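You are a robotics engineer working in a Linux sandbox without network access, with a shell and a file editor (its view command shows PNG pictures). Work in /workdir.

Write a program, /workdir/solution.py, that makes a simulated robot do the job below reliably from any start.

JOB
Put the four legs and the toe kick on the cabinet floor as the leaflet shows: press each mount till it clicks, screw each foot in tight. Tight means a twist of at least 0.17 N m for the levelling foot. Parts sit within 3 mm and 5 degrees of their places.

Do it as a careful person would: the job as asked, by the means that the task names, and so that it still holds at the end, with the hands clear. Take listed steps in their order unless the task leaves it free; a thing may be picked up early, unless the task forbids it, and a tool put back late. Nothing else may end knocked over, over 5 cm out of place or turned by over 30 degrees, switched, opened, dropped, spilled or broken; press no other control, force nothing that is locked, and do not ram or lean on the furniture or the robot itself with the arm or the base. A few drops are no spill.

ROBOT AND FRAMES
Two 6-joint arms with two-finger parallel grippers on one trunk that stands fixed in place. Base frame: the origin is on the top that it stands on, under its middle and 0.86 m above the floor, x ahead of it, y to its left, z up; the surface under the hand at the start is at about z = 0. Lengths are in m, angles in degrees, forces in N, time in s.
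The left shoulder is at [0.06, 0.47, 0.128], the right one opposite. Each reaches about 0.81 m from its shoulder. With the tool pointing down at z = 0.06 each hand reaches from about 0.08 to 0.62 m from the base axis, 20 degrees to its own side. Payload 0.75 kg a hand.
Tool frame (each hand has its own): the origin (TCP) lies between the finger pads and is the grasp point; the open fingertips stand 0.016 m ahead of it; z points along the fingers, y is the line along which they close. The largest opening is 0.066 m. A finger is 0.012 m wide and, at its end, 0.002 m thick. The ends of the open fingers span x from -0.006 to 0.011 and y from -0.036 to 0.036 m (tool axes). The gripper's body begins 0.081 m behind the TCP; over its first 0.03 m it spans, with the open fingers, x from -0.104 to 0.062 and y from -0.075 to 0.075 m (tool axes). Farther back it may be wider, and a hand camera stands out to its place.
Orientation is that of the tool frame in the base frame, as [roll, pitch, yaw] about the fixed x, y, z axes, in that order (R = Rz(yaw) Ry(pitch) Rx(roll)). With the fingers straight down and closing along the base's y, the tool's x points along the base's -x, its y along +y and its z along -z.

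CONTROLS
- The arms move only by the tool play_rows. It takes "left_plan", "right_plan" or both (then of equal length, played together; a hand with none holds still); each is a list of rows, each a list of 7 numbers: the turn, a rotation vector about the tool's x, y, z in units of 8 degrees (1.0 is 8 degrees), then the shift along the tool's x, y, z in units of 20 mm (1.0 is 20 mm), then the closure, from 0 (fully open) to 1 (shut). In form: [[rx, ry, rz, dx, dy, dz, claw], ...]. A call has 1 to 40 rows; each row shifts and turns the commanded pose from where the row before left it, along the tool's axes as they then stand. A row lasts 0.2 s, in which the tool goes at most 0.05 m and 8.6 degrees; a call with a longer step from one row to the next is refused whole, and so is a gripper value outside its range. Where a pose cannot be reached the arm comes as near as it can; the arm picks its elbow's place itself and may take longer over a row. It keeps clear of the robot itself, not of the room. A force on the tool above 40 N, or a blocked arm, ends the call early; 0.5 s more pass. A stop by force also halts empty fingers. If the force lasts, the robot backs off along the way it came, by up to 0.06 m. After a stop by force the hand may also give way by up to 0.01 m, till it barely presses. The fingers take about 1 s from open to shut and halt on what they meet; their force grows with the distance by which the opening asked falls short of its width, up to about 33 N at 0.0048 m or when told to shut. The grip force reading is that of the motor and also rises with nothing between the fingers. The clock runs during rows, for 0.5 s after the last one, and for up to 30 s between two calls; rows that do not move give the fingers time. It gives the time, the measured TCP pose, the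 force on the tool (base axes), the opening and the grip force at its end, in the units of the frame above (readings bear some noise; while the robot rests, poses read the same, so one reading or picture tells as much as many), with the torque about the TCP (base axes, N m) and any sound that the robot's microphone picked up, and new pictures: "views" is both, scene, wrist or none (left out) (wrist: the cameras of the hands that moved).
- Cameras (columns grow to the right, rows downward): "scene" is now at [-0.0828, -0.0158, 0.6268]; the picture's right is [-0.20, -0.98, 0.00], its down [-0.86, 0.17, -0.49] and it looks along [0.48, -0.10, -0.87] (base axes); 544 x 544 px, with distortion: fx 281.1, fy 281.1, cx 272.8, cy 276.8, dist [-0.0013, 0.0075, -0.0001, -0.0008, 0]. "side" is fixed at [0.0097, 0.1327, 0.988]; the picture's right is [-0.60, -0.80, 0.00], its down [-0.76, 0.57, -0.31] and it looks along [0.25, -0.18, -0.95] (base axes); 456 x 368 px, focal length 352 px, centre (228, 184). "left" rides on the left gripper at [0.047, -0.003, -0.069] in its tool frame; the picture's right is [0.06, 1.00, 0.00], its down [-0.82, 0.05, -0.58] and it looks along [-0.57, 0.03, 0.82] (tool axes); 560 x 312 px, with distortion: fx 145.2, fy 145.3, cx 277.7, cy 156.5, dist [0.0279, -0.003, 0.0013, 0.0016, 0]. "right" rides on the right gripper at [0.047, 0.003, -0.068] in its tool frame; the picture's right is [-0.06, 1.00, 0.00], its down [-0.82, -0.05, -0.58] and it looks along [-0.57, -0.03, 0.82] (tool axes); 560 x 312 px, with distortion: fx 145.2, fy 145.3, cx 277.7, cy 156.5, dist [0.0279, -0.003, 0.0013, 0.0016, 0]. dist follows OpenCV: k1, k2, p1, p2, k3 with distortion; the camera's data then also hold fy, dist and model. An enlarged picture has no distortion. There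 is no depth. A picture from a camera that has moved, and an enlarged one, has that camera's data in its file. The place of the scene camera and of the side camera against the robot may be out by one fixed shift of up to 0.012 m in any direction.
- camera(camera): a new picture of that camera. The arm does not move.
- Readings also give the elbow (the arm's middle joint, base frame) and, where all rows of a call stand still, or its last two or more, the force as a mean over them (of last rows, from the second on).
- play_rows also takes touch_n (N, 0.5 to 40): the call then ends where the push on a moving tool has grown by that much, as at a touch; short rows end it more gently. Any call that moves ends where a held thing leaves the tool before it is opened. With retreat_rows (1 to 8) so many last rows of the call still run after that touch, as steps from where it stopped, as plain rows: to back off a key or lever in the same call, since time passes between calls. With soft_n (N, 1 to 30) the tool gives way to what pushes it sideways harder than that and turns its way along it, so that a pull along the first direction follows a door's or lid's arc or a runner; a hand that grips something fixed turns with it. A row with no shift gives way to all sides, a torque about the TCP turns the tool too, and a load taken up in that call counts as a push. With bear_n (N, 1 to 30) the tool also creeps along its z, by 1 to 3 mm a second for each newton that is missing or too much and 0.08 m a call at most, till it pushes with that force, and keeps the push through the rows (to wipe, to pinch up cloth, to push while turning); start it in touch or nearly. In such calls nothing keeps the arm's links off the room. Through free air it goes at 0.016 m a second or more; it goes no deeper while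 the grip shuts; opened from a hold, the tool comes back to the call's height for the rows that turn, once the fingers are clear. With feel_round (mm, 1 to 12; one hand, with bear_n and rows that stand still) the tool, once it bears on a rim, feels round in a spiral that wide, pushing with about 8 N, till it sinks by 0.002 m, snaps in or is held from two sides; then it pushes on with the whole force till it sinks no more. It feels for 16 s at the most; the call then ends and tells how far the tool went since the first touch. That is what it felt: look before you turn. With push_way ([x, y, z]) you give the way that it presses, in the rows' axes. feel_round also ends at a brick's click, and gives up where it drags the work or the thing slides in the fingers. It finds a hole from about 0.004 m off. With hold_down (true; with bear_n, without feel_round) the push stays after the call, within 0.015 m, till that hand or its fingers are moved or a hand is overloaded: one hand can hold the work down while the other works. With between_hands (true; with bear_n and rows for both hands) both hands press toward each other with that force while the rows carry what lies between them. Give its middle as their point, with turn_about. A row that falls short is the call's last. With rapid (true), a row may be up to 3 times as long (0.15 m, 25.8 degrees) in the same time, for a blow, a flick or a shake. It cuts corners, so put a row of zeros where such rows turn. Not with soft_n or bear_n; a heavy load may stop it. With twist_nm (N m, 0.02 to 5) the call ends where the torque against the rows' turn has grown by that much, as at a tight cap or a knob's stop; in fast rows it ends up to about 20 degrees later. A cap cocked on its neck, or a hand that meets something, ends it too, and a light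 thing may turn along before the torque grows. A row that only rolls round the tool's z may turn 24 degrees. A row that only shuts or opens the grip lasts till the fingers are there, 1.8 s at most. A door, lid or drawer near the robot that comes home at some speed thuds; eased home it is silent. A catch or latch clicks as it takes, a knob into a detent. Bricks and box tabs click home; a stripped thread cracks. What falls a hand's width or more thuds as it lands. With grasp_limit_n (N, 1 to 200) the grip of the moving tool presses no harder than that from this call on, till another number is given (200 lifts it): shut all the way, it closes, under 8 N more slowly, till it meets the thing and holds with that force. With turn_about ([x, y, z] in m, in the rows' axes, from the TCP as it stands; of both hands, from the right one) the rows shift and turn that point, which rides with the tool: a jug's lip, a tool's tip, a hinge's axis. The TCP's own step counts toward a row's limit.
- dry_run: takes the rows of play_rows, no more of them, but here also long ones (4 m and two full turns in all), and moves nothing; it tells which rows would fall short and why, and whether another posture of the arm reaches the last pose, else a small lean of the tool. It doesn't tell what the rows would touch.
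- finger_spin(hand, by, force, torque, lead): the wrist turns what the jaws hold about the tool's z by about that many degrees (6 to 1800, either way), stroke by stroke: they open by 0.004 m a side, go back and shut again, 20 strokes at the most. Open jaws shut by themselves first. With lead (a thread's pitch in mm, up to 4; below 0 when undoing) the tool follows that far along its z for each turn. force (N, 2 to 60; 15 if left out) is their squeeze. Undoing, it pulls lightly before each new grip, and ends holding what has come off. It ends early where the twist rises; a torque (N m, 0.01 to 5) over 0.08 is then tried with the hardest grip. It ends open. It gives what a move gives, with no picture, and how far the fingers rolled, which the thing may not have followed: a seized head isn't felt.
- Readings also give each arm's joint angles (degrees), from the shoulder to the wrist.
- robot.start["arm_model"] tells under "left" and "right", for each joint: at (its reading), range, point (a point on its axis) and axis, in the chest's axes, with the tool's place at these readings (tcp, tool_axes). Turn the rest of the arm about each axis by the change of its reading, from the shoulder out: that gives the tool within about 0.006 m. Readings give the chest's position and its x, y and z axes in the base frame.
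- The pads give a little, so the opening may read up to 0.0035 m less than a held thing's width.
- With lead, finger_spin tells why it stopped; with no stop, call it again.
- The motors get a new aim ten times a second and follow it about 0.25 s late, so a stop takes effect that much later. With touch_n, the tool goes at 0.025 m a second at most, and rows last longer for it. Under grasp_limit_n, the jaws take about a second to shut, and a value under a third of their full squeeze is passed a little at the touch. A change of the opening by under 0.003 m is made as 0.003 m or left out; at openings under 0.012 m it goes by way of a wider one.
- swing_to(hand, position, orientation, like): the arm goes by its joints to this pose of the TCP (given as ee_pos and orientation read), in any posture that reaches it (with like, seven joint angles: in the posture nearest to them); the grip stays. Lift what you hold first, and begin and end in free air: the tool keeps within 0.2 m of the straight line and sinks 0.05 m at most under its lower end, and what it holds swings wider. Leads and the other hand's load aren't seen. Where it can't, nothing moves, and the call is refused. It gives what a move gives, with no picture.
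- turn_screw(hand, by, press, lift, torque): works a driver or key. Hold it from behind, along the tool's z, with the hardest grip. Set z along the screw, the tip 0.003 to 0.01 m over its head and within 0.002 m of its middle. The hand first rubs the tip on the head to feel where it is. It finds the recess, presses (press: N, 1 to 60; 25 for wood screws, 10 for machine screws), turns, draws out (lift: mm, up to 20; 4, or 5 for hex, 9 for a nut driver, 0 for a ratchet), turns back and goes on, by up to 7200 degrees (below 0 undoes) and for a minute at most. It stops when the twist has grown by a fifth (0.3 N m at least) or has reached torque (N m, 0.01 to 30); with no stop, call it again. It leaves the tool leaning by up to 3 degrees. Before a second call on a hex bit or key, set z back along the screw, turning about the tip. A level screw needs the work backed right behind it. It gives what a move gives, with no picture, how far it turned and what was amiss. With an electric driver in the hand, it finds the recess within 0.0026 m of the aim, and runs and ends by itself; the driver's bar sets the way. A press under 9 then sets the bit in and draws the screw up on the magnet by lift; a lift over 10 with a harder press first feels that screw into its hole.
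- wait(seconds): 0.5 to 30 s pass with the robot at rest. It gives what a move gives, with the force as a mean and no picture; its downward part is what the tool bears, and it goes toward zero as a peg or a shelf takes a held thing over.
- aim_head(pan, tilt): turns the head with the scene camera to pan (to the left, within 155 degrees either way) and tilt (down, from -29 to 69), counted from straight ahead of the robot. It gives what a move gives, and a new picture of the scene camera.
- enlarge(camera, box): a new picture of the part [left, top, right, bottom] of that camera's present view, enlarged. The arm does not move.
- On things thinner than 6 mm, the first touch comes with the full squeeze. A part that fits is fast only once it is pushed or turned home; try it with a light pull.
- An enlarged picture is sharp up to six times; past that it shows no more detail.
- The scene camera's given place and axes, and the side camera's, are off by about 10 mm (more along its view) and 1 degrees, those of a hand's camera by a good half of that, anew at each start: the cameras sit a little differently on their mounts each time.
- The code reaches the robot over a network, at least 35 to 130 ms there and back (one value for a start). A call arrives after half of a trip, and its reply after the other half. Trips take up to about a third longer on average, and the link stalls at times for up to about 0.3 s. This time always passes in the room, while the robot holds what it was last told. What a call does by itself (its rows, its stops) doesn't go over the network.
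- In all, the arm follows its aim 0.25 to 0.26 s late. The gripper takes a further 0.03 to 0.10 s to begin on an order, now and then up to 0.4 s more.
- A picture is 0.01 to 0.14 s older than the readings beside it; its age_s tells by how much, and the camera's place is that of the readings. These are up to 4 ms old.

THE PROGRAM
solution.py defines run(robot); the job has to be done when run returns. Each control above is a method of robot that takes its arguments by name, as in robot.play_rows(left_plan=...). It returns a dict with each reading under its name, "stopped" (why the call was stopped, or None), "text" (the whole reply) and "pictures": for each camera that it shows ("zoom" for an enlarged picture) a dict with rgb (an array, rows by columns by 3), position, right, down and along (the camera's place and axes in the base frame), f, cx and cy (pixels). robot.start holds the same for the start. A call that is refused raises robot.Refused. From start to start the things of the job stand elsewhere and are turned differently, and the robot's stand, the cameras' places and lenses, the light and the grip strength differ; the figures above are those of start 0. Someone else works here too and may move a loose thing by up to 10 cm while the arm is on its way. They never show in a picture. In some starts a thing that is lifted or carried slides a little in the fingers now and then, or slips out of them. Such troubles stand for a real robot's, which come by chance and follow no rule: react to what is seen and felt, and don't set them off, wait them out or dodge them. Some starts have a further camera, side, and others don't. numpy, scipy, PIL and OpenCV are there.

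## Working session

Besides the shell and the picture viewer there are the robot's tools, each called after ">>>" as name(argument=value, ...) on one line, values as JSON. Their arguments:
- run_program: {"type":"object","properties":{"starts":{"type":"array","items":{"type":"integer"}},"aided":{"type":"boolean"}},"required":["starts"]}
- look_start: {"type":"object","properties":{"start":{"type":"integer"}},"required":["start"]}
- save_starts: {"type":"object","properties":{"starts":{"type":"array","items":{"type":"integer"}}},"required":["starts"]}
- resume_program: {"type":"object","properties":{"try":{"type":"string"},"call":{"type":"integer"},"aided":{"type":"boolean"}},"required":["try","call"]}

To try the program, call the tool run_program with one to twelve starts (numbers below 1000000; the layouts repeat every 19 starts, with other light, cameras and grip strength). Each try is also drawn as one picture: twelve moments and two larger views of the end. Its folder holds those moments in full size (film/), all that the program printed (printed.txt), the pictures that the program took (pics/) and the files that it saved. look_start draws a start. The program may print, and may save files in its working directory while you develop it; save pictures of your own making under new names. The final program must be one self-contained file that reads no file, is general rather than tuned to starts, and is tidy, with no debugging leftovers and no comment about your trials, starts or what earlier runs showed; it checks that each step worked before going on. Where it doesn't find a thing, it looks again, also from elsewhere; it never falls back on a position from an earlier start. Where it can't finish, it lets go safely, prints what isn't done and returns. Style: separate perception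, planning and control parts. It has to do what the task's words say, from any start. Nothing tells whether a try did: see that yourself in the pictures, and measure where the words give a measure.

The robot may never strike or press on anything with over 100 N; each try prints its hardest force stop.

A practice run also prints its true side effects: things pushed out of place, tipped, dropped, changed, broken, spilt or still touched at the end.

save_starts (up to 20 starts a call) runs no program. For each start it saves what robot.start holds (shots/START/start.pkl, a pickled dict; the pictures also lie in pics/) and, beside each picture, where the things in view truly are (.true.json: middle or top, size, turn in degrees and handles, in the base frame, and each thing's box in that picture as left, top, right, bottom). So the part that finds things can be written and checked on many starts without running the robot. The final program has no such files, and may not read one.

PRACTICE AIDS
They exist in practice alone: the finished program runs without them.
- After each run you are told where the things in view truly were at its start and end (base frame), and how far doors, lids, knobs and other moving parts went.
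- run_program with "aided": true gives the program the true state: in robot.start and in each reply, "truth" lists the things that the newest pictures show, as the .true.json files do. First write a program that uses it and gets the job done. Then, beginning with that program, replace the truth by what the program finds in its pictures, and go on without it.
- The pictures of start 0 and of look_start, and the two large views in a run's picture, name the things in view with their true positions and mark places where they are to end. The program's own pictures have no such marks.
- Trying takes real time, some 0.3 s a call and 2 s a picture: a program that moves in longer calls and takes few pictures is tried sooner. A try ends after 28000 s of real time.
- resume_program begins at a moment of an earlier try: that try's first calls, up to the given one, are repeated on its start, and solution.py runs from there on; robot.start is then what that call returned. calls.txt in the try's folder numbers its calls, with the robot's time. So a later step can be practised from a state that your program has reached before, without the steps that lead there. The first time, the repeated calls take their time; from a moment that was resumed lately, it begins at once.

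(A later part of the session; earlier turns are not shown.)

```bash
cd /workdir && ls && wc -l src/*
```

```text
__pycache__
a1.txt
a2.txt
all8.sh
build.py
cal1.py
cal1.txt
cal2.py
cal3.py
cal4.py
cal_0.pkl
cal_11.pkl
cal_4.pkl
core.py
dev.py
lib.py
look1.py
look2.py
lst.py
mont.py
mos.pkl
pics
runs
servo.pkl
shots
solution.py
src
srv.py
srv2.py
srv3.py
st_cal11.pkl
st_f1.pkl
st_f2.pkl
st_h0.pkl
st_h1.pkl
st_k0.pkl
st_m1.pkl
st_m2.pkl
st_t1.pkl
start0
survey.py
t1.py
t10.py
t2.py
t3.py
t4.py
t5.py
t6.py
t7.py
t8.py
t9.py
v1.py
v2.py
v3.py
view
vis.py
  115 src/10_geometry.py
  295 src/20_shapes.py
   78 src/30_kinematics.py
  153 src/40_edges.py
  235 src/50_finding.py
  204 src/55_eyes.py
  322 src/60_planning.py
  195 src/70_arm.py
  347 src/80_job.py
 1944 total
```

```bash
cd /workdir && cat src/00* src/10* src/20* src/30* 2>/dev/null
```

```text
"""Fits four legs and the toe kick to the cabinet floor, as the leaflet shows."""
from collections import namedtuple

import cv2
import numpy as np
from scipy.optimize import least_squares
from scipy.spatial.transform import Rotation

# ----------------------------------------------------------------------------
# Geometry
# ----------------------------------------------------------------------------

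rad, deg, norm = np.radians, np.degrees, np.linalg.norm
UP = np.array([0.0, 0.0, 1.0])


def rot(vector):
    return Rotation.from_rotvec(vector).as_matrix()


def rotvec(matrix):
    return Rotation.from_matrix(matrix[:3, :3]).as_rotvec()


def rot_y(angle):
    c, s = np.cos(angle), np.sin(angle)
    return np.array([[c, 0, s], [0, 1, 0], [-s, 0, c]])


def rot_z(angle):
    c, s = np.cos(angle), np.sin(angle)
    return np.array([[c, -s, 0], [s, c, 0], [0, 0, 1]])


def frame(rotation=None, place=(0, 0, 0)):
    pose = np.eye(4)
    pose[:3, 3] = place
    if rotation is not None:
        pose[:3, :3] = rotation
    return pose


def inverse(pose):
    return frame(pose[:3, :3].T, -pose[:3, :3].T @ pose[:3, 3])


def apply(pose, points):
    return np.asarray(points) @ pose[:3, :3].T + pose[:3, 3]


def unit(vector):
    return vector / (norm(vector, axis=-1, keepdims=True) + 1e-12)


def shifted(pose, offset):
    return frame(pose[:3, :3], pose[:3, 3] + offset)


def raised(pose, height):
    return shifted(pose, height * UP)


def backed(pose, way):
    """The pose drawn back along its own z."""
    return shifted(pose, -way * pose[:3, 2])


def twisted(pose, twist):
    """The pose shifted by twist[:3] and turned about its own origin by twist[3:]."""
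    return frame(rot(twist[3:]) @ pose[:3, :3], pose[:3, 3] + twist[:3])


def difference(pose, other):
    """The twist that takes other to pose."""
    return np.r_[pose[:3, 3] - other[:3, 3], rotvec(pose[:3, :3] @ other[:3, :3].T)]


def aligning(axis, target):
    """The smallest rotation that takes one direction into another."""
    normal = np.cross(axis, target)
    if norm(normal) < 1e-9:
        normal = np.cross(axis, [1.0, 0.3, 0.0]) * 1e-9
    return rot(normal / norm(normal) * np.arctan2(norm(np.cross(axis, target)), axis @ target))


def angle_between(a, b):
    return deg(np.arccos(np.clip(unit(a) @ unit(b), -1, 1)))


def tilt_of(pose):
    return angle_between(pose[:3, 2], UP)


def yaw_of(pose):
    return np.arctan2(pose[1, 0], pose[0, 0])


def levelled(pose, z):
    return frame(rot_z(yaw_of(pose)), [*pose[:2, 3], z])


def circle(radius, z, count, centre=(0, 0), start=0.0, end=2 * np.pi):
    """Points and tangents of a level circle or arc."""
    a = start + (np.arange(count) + 0.5) * (end - start) / count
    points = np.c_[centre[0] + radius * np.cos(a), centre[1] + radius * np.sin(a), np.full(count, z)]
    return points, np.c_[-np.sin(a), np.cos(a), np.zeros(count)]


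def segment(a, b, count):
    """Points and tangents of a straight line."""
    a, b = np.array(a, float), np.array(b, float)
    share = (np.arange(count) + 0.5) / count
    return a + share[:, None] * (b - a), np.tile(unit(b - a), (count, 1))


# ----------------------------------------------------------------------------
# Shapes of the things
# ----------------------------------------------------------------------------

MAT_Z, PANEL_Z = 0.014, 0.032
WHITE, BLUE, MAT, WOOD, DARK, GREY, PALE, BLACK = range(8)


class Ring:
    """A cylinder about the z axis, hollow where bore is not zero."""

    def __init__(self, radius, low, high, bore=0.0, centre=(0, 0)):
        self.radius, self.low, self.high, self.bore = radius, low, high, bore
        self.centre = np.array(centre, float)

    def distance(self, points):
        radial = norm(points[..., :2] - self.centre, axis=-1)
        side = np.maximum(radial - self.radius, self.bore - radial if self.bore else -1)
        end = np.maximum(points[..., 2] - self.high, self.low - points[..., 2])
        return np.hypot(np.maximum(side, 0), np.maximum(end, 0)) + np.minimum(np.maximum(side, end), 0)

    def hides(self, points, eye, skin=0.0002):
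        way, flat = eye - points, points[:, :2] - self.centre
        rise = np.where(abs(way[:, 2]) < 1e-9, 1e-9, way[:, 2])
        ends = (np.array([[self.low + skin], [self.high - skin]]) - points[:, 2]) / rise
        first, last = np.maximum(ends.min(0), 0), np.minimum(ends.max(0), 1)
        nearest = -(flat * way[:, :2]).sum(1) / ((way[:, :2] ** 2).sum(1) + 1e-12)
        radial = [norm(flat + t[:, None] * way[:, :2], axis=1)
                  for t in (np.clip(nearest, first, last), first, last)]
        return ((first < last) & (radial[0] < self.radius - skin)
                & (np.maximum(radial[1], radial[2]) > self.bore + skin))


class Block:
    """A convex solid: the points p with normals @ p <= limits."""

    def __init__(self, normals, limits):
        size = norm(np.array(normals, float), axis=1)
        self.normals, self.limits = np.array(normals) / size[:, None], np.array(limits) / size

    @classmethod
    def box(cls, low, high):
        return cls(np.r_[np.eye(3), -np.eye(3)], np.r_[high, -np.array(low)])

    def distance(self, points):
        return (points @ self.normals.T - self.limits).max(-1)

    def hides(self, points, eye, skin=0.0002):
        rate = (eye - points) @ self.normals.T
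        rate = np.where(abs(rate) < 1e-9, 1e-9, rate)
        crossing = (self.limits - skin - points @ self.normals.T) / rate
        return np.where(rate < 0, crossing, 0).max(1).clip(0) < np.where(rate > 0, crossing, 1).min(1).clip(None, 1)


class Shape:
    """A solid made of pieces, with lines that show as edges and coloured spots on its skin."""

    def __init__(self, name, pieces, lines=(), skin=None):
        self.name, self.pieces, self.lines, self.skin = name, pieces, list(lines), skin or {}
        self.points = np.concatenate([line[0] for line in self.lines] + list(self.skin.values()) + [np.empty((0, 3))])
        self.radius = norm(self.points, axis=1).max() if skin else np.inf

    def distance(self, points):
        return np.min([piece.distance(points) for piece in self.pieces], 0)

    def hides(self, points, eye):
        return np.any([piece.hides(points, eye) for piece in self.pieces], 0)

    def contours(self, eye):
        """Further lines that depend on where the eye is."""
        return []

    def edges(self, eye):
        lines = self.lines + self.contours(eye)
        points, tangents = (np.concatenate([line[k] for line in lines]) for k in (0, 1))
        signs = np.concatenate([np.full(len(line[0]), line[2] if len(line) > 2 else 0) for line in lines])
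        seen = ~self.hides(points, eye)
        return points[seen], tangents[seen], signs[seen]

    def spots(self, eye):
        """The spots of the skin that the eye sees, and their colours."""
        points = np.concatenate(list(self.skin.values()))
        colours = np.concatenate([np.full(len(spots), colour) for colour, spots in self.skin.items()])
        seen = ~self.hides(points, eye)
        return points[seen], colours[seen]

    def sketch(self, pose, eye):
        """An equivalent pose, and the edges and spots that show from afar."""
        eye = apply(inverse(pose), eye)
        return pose, self.edges(eye), self.spots(eye)


class Body:
    """A shape at a pose."""

    def __init__(self, shape, pose):
        self.shape, self.pose = shape, pose

    @property
    def place(self):
        return self.pose[:3, 3]

    @property
    def axis(self):
        return self.pose[:3, 2]

    @property
    def points(self):
        return apply(self.pose, self.shape.points)

    def moved(self, motion):
        return Body(self.shape, motion @ self.pose)

    def distance(self, points):
        return self.shape.distance(apply(inverse(self.pose), points))

    def hides(self, points, eye):
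        back = inverse(self.pose)
        return self.shape.hides(apply(back, points), apply(back, eye))


def hidden(points, eye, bodies):
    return np.any([body.hides(points, eye) for body in bodies] + [np.zeros(len(points), bool)], 0)


def outline(half_x, half_y, z, count, centre=(0, 0)):
    """The four sides of a level rectangle, anticlockwise from the one at +y."""
    corners = np.c_[centre + np.array([[1, 1], [-1, 1], [-1, -1], [1, -1]]) * [half_x, half_y], np.full(4, z)]
    return [segment(a, b, count) for a, b in zip(corners, np.roll(corners, -1, 0))]


def rings(*sizes):
    """Points on level circles, given as radius and height."""
    return np.concatenate([circle(r, z, int(4 + 500 * r), start=100 * z, end=100 * z + 2 * np.pi)[0] for r, z in sizes])


def lattice(xs, ys, zs):
    return np.stack(np.meshgrid(xs, ys, zs, indexing='ij'), -1).reshape(-1, 3)


class Panel(Shape):
    """The cabinet floor: origin in the middle of its top, y toward the blue stripe."""

    HALF = np.array([0.14, 0.12])
    STRIPE = (0.094, 0.110)
    HOLES = np.array([[0.1, 0.045, 0], [-0.1, 0.045, 0], [0.1, -0.08, 0], [-0.1, -0.08, 0]])

    def __init__(self):
        lines = [(*segment([0.135, self.STRIPE[1], 0], [-0.135, self.STRIPE[1], 0], 30), 1),
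                 (*segment([-0.135, self.STRIPE[0], 0], [0.135, self.STRIPE[0], 0], 30), 1)]
        lines += [(*circle(0.008, 0, 20, hole[:2]), 1) for hole in self.HOLES]
        super().__init__('panel', [Block.box([*-self.HALF, -0.018], [*self.HALF, 0])], lines)
        self.sides = outline(*self.HALF, 0, 40)

    def contours(self, eye):
        """The outline of the top; a long side that faces the eye is as white as the top."""
        return [(points, tangents, -1) for k, (points, tangents) in enumerate(self.sides)
                if k % 2 or (eye - points[0]) @ np.cross(tangents[0], UP) < 0]

    def plan(self, x, y):
        """What speaks for each colour at these places of the panel's plane."""
        beyond = np.maximum(abs(x) - self.HALF[0], abs(y) - self.HALF[1])
        stripe = (beyond < 0) & (y > self.STRIPE[0]) & (y < self.STRIPE[1])
        return {WHITE: 1.0 * (beyond < 0) - stripe - (beyond > 0) * (beyond < 0.03), BLUE: 3.0 * stripe}


class Board(Shape):
    """The kit board: origin in the middle of its mat, x toward the leaflet."""

    HALF = np.array([0.17, 0.3])
    RIM = 0.006
    HOLDERS = ((-0.132, 0.197, 0.012), (-0.078, 0.258, 0.012), (0.084, 0.197, 0.022), (0.138, 0.258, 0.022))

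    def __init__(self):
        x, y = self.HALF
        pieces = [Block.box([-x, -y, -MAT_Z], [x, y, 0])]
        lines = [(*side, 1) for side in outline(x - 0.003, y - self.RIM, 0, 50)]
        for side in (-1, 1):
            middle = side * (y - self.RIM / 2)
            pieces.append(Block.box([-x, middle - self.RIM / 2, 0], [x, middle + self.RIM / 2, 0.022]))
            for along, across, height in self.HOLDERS:
                place = np.array([along, side * across, 0])
                pieces.append(Block.box(place - [0.017, 0.017, 0], place + [0.017, 0.017, height]))
                lines += outline(0.017, 0.017, height, 5, place[:2])
        super().__init__('board', pieces, lines)

    def plan(self, x, y):
        beyond = np.maximum(abs(x) - self.HALF[0], abs(y) - self.HALF[1])
        return {MAT: 1.0 * (beyond < 0) - (beyond > 0) * (beyond < 0.03), WOOD: -0.5 * (beyond < -0.01)}


class Kick(Shape):
    """The toe kick: origin at half height between the clips' middles, y toward its board."""

    FACE, BACK, half = 0.031, 0.043, 0.04
    CLIP = (0.0025, 0.0165)

    def __init__(self):
        face, back, top = self.FACE, self.BACK, self.half
        pieces, lines, dark = [Block.box([-0.14, face, -top], [0.14, back, top])], [], []
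        for y in (face, back):
            lines += [segment([-0.138, y, z], [0.138, y, z], 36) for z in (-top, top)]
            lines += [segment([x, y, -0.038], [x, y, 0.038], 10) for x in (-0.14, 0.14)]
        lines += [segment([x, face, top], [x, back, top], 4) for x in (-0.14, 0.14)]
        for x in (-0.1, 0.1):
            pieces += [Ring(0.0192, *self.CLIP, 0.0156, (x, 0)),
                       Block.box([x - 0.007, 0.018, self.CLIP[0]], [x + 0.007, face, self.CLIP[1]]),
                       Block.box([x - 0.018, face - 0.0035, -0.002], [x + 0.018, face, 0.021])]
            lines += [circle(r, z, 20, (x, 0), -0.7, np.pi + 0.7) for r in (0.0156, 0.0192) for z in self.CLIP]
            lines += [segment([x - 0.016, y, z], [x + 0.016, y, z], 8) for y, z in ((face, 0.021), (face - 0.0035, -0.002))]
            lines += [segment([x + u, face - 0.002, 0], [x + u, face - 0.002, 0.019], 6) for u in (-0.018, 0.018)]
            dark.append(lattice(x + np.array([-0.012, 0, 0.012]), [face - 0.0035], [0.004, 0.018]))
        pale = np.r_[lattice([-0.13, -0.06, 0, 0.06, 0.13], [face, back], [-0.025, 0.01, 0.032]),
                     lattice([-0.11, -0.09, 0.09, 0.11], [back], [0, 0.008, 0.016])]
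        white = lattice(np.linspace(-0.13, 0.13, 9), [(face + back) / 2], [top])
        super().__init__('toe kick', pieces, lines, {DARK: np.concatenate(dark), PALE: pale, WHITE: white})


class Turned(Shape):
    """A round part, with its origin in its middle and z up as it is to be fitted."""

    def __init__(self, name, pieces, rims, skin):
        super().__init__(name, pieces, [circle(r, z, int(12 + 1600 * r)) for r, z in rims], skin)
        self.half = max(piece.high for piece in pieces)
        self.sketches = [(self.edges(eye), self.spots(eye))
                         for eye in (0.7 * rot_y(a)[:, 2] for a in rad(np.arange(0, 181, 5)))]

    def sketch(self, pose, eye):
        eye = apply(inverse(pose), eye)
        return pose @ frame(rot_z(np.arctan2(eye[1], eye[0]))), *self.sketches[round(angle_between(eye, UP) / 5)]

    def contours(self, eye):
        lines, facing, away = [], np.arctan2(eye[1], eye[0]), norm(eye[:2])
        for piece in self.pieces:
            if away > 1.05 * piece.radius:
                for turn in (-1, 1):
                    a = facing + turn * np.arccos(piece.radius / away)
                    x, y = piece.radius * np.cos(a), piece.radius * np.sin(a)
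                    count = int(2 + 400 * (piece.high - piece.low))
                    lines.append(segment([x, y, piece.low + 0.001], [x, y, piece.high - 0.001], count))
        return lines


PANEL, BOARD, KICK = Panel(), Board(), Kick()
MOUNT = Turned('mount',
               [Ring(0.0075, -0.0195, -0.009), Ring(0.028, -0.0088, -0.0038), Ring(0.02, -0.0038, 0.0188, 0.0151)],
               [(0.0075, -0.0195), (0.028, -0.0088), (0.028, -0.0038), (0.02, 0.0188), (0.0151, 0.0173)],
               {GREY: rings((0.024, -0.0038), (0.024, -0.0088), (0.014, -0.0088), (0.02, 0.002), (0.02, 0.012),
                            (0.0175, 0.0188), (0.0075, -0.014))})
TUBE = Turned('tube', [Ring(0.0148, -0.0393, 0.0393, 0.0098)],
              [(0.0148, -0.0393), (0.0148, 0.0393), (0.0098, 0.038), (0.0098, -0.038)],
              {DARK: rings(*((0.0148, z) for z in np.linspace(-0.032, 0.032, 6)), (0.004, 0.039), (0.004, -0.039))})
FOOT = Turned('foot', [Ring(0.009, -0.016, 0.002), Ring(0.0252, 0.002, 0.0147)],
              [(0.009, -0.016), (0.0252, 0.002), (0.0252, 0.0147), (0.0211, 0.016)],
              {DARK: rings((0.0252, 0.007), (0.0252, 0.011), (0.02, 0.002), (0.013, 0.002), (0.009, -0.006)),
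               GREY: rings((0.017, 0.016), (0.009, 0.016))})
NEIGHBOURS = Shape('leaflet and door beside the board',
                   [Block([[-1, 0, 0.727], [0, 1, 0], [0, -1, 0], [0, 0, 1], [1, 0, 0]],
                          [-0.207, 0.25, 0.24, 0.255, 0.42]),
                    Block.box([-0.16, 0.358, -MAT_Z], [0.14, 0.83, 0.005])])
ROOM = Shape('table and mast', [Block([UP], [0]), Ring(0.045, 0, 0.02, centre=(0.03, 0)),
                                Ring(0.022, 0, 0.15, centre=(0.02, 0)), Ring(0.035, 0.15, 0.7, centre=(-0.01, 0))])

# How many there are, the width where they are gripped, the height of their origin over the panel
# when they are home, how far above that they enter, and the tilts in which they can be set down.
Fitting = namedtuple('Fitting', 'count width seat travel rests')
FITTINGS = {MOUNT: Fitting(4, 0.04, 0.009, 0.0105, (0, 27, 110)),
            TUBE: Fitting(4, 0.0296, 0.0462, 0.021, (0,)),
            KICK: Fitting(1, 0.012, 0.04, 0.043, (0,)),
            FOOT: Fitting(4, 0.0504, 0.082, 0.0195, (0, 50))}
FULL_GAP, FINGERTIP = 0.066, 0.016


def hand_points(gap):
    """Points on the skin of the gripper, in its tool frame."""
    points = []
    for back in (0, 0.008, 0.017, 0.028, 0.042, 0.06, 0.08):
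        half, inner, outer = min(0.006 + 0.36 * back, 0.028), 0.075 * back, min(0.002 + 0.42 * back, 0.03)
        across = gap / 2 + np.array([inner, outer])
        points.append(lattice(0.0025 + np.array([-half, 0, half]), np.r_[across, -across], [FINGERTIP - back]))
    points.append(lattice([-0.035, 0, 0.035], np.linspace(-0.075, 0.075, 7), [-0.081, -0.111]))
    points.append(lattice([0.035, 0.062], [-0.02, 0, 0.02], [-0.066, -0.092]))
    points += [lattice([x], [-0.022, 0, 0.022], [z]) for x, z in
               ((-0.104, -0.094), (-0.082, -0.103), (-0.06, -0.11), (-0.113, -0.117), (-0.073, -0.136))]
    points += [circle(0.04, z, 8)[0] for z in (-0.14, -0.185, -0.23)]
    return np.concatenate(points)


def fingers(gap):
    """The two fingers as something that blocks the view."""
    limits = [0.017, -gap / 2 - 0.0002, gap / 2 + 0.01, 0.0153, 0.0103, 0.06]
    return Shape('fingers', [Block([[0, 0, 1], [0, -s, -0.075], [0, s, 0.42], [1, 0, 0.36], [-1, 0, 0.36], [0, 0, -1]],
                                   limits) for s in (1, -1)])


# ----------------------------------------------------------------------------
# Kinematics
# ----------------------------------------------------------------------------

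SIDES = {'left': -1, 'right': 1}
ELBOW_OFFSET, UPPER_ARM, FOREARM, HAND = 0.05955, 0.3, 0.3, 0.1997
JOINT_LOW = rad([-170, -100, 16, -170, -100, -171])
JOINT_HIGH = rad([170, 68, 170, 170, 123, 171])


class Kinematics:
    """One arm, as its motors read it and, once calibrated, as it truly stands."""

    def __init__(self, side):
        self.shoulder = np.array([0.06, -0.47 * SIDES[side], 0.128])
        self.offsets = np.zeros(6)
        self.shift = np.zeros(3)
        self.camera = None

    def links(self, joints):
        """Places of elbow and wrist, and the pose of the tool, as the motors read them."""
        upper = rot_z(joints[0]) @ rot_y(joints[1])
        fore = upper @ rot_y(joints[2])
        hand = fore @ rot_z(joints[3]) @ rot_y(joints[4]) @ rot_z(joints[5])
        elbow = self.shoulder + upper @ [ELBOW_OFFSET, 0, UPPER_ARM]
        wrist = elbow + FOREARM * fore[:, 2]
        return elbow, wrist, frame(hand, wrist + HAND * hand[:, 2])

    def read_pose(self, joints):
        return self.links(joints)[2]

    def read_joints(self, pose, twist=0.0):
        """Joints for a pose as read, with the forearm's twist as near to the given one as can be."""
        wrist = pose[:3, 3] - HAND * pose[:3, 2] - self.shoulder
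        upper, bend = np.hypot(ELBOW_OFFSET, UPPER_ARM), np.arctan2(ELBOW_OFFSET, UPPER_ARM)
        cosine = (wrist @ wrist - upper ** 2 - FOREARM ** 2) / (2 * upper * FOREARM)
        if abs(cosine) > 1:
            return None
        elbow = np.arccos(cosine)
        waist = np.arctan2(wrist[1], wrist[0])
        shoulder = (np.arctan2(np.hypot(wrist[0], wrist[1]), wrist[2]) - bend
                    - np.arctan2(FOREARM * np.sin(elbow), upper + FOREARM * cosine))
        rest = (rot_z(waist) @ rot_y(shoulder + elbow + bend)).T @ pose[:3, :3]
        flip = 1 if rest[0, 2] * np.cos(twist) + rest[1, 2] * np.sin(twist) >= 0 else -1
        return np.array([waist, shoulder, elbow + bend, np.arctan2(flip * rest[1, 2], flip * rest[0, 2]),
                         flip * np.arccos(np.clip(rest[2, 2], -1, 1)),
                         np.arctan2(flip * rest[2, 1], -flip * rest[2, 0])])

    def pose(self, joints):
        return shifted(self.read_pose(joints + self.offsets), self.shift)

    def joints(self, pose, twist=0.0):
        """Joint readings that bring the tool truly to the pose, or None."""
        joints = self.read_joints(shifted(pose, -self.shift), twist)
        if joints is None:
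            return None
        joints = joints - self.offsets
        return joints if (joints > JOINT_LOW).all() and (joints < JOINT_HIGH).all() else None

    def calibrate(self, sightings):
        """Fits joint offsets and camera mount to pairs of joints and true camera poses.

        Returns each sighting's miss in metres."""
        nominal = self.camera
        spread = np.r_[[0.02] * 3, [0.05] * 3, [0.008] * 3, [0.012] * 3, 0.012, 0.012, 0.002]

        def misses(x):
            mount = twisted(nominal, x[6:12])
            return np.array([difference(shifted(self.read_pose(q + x[:6]), x[12:]) @ mount, seen)
                             for q, seen in sightings]) * [1, 1, 1, 0.2, 0.2, 0.2]

        best = least_squares(lambda x: np.r_[misses(x).ravel() / 0.0004, x / spread],
                             np.zeros(15), loss='soft_l1', x_scale=spread).x
        miss = norm(misses(best), axis=1)
        self.offsets, self.shift, self.camera = best[:6], best[12:], twisted(nominal, best[6:12])
        return miss
```

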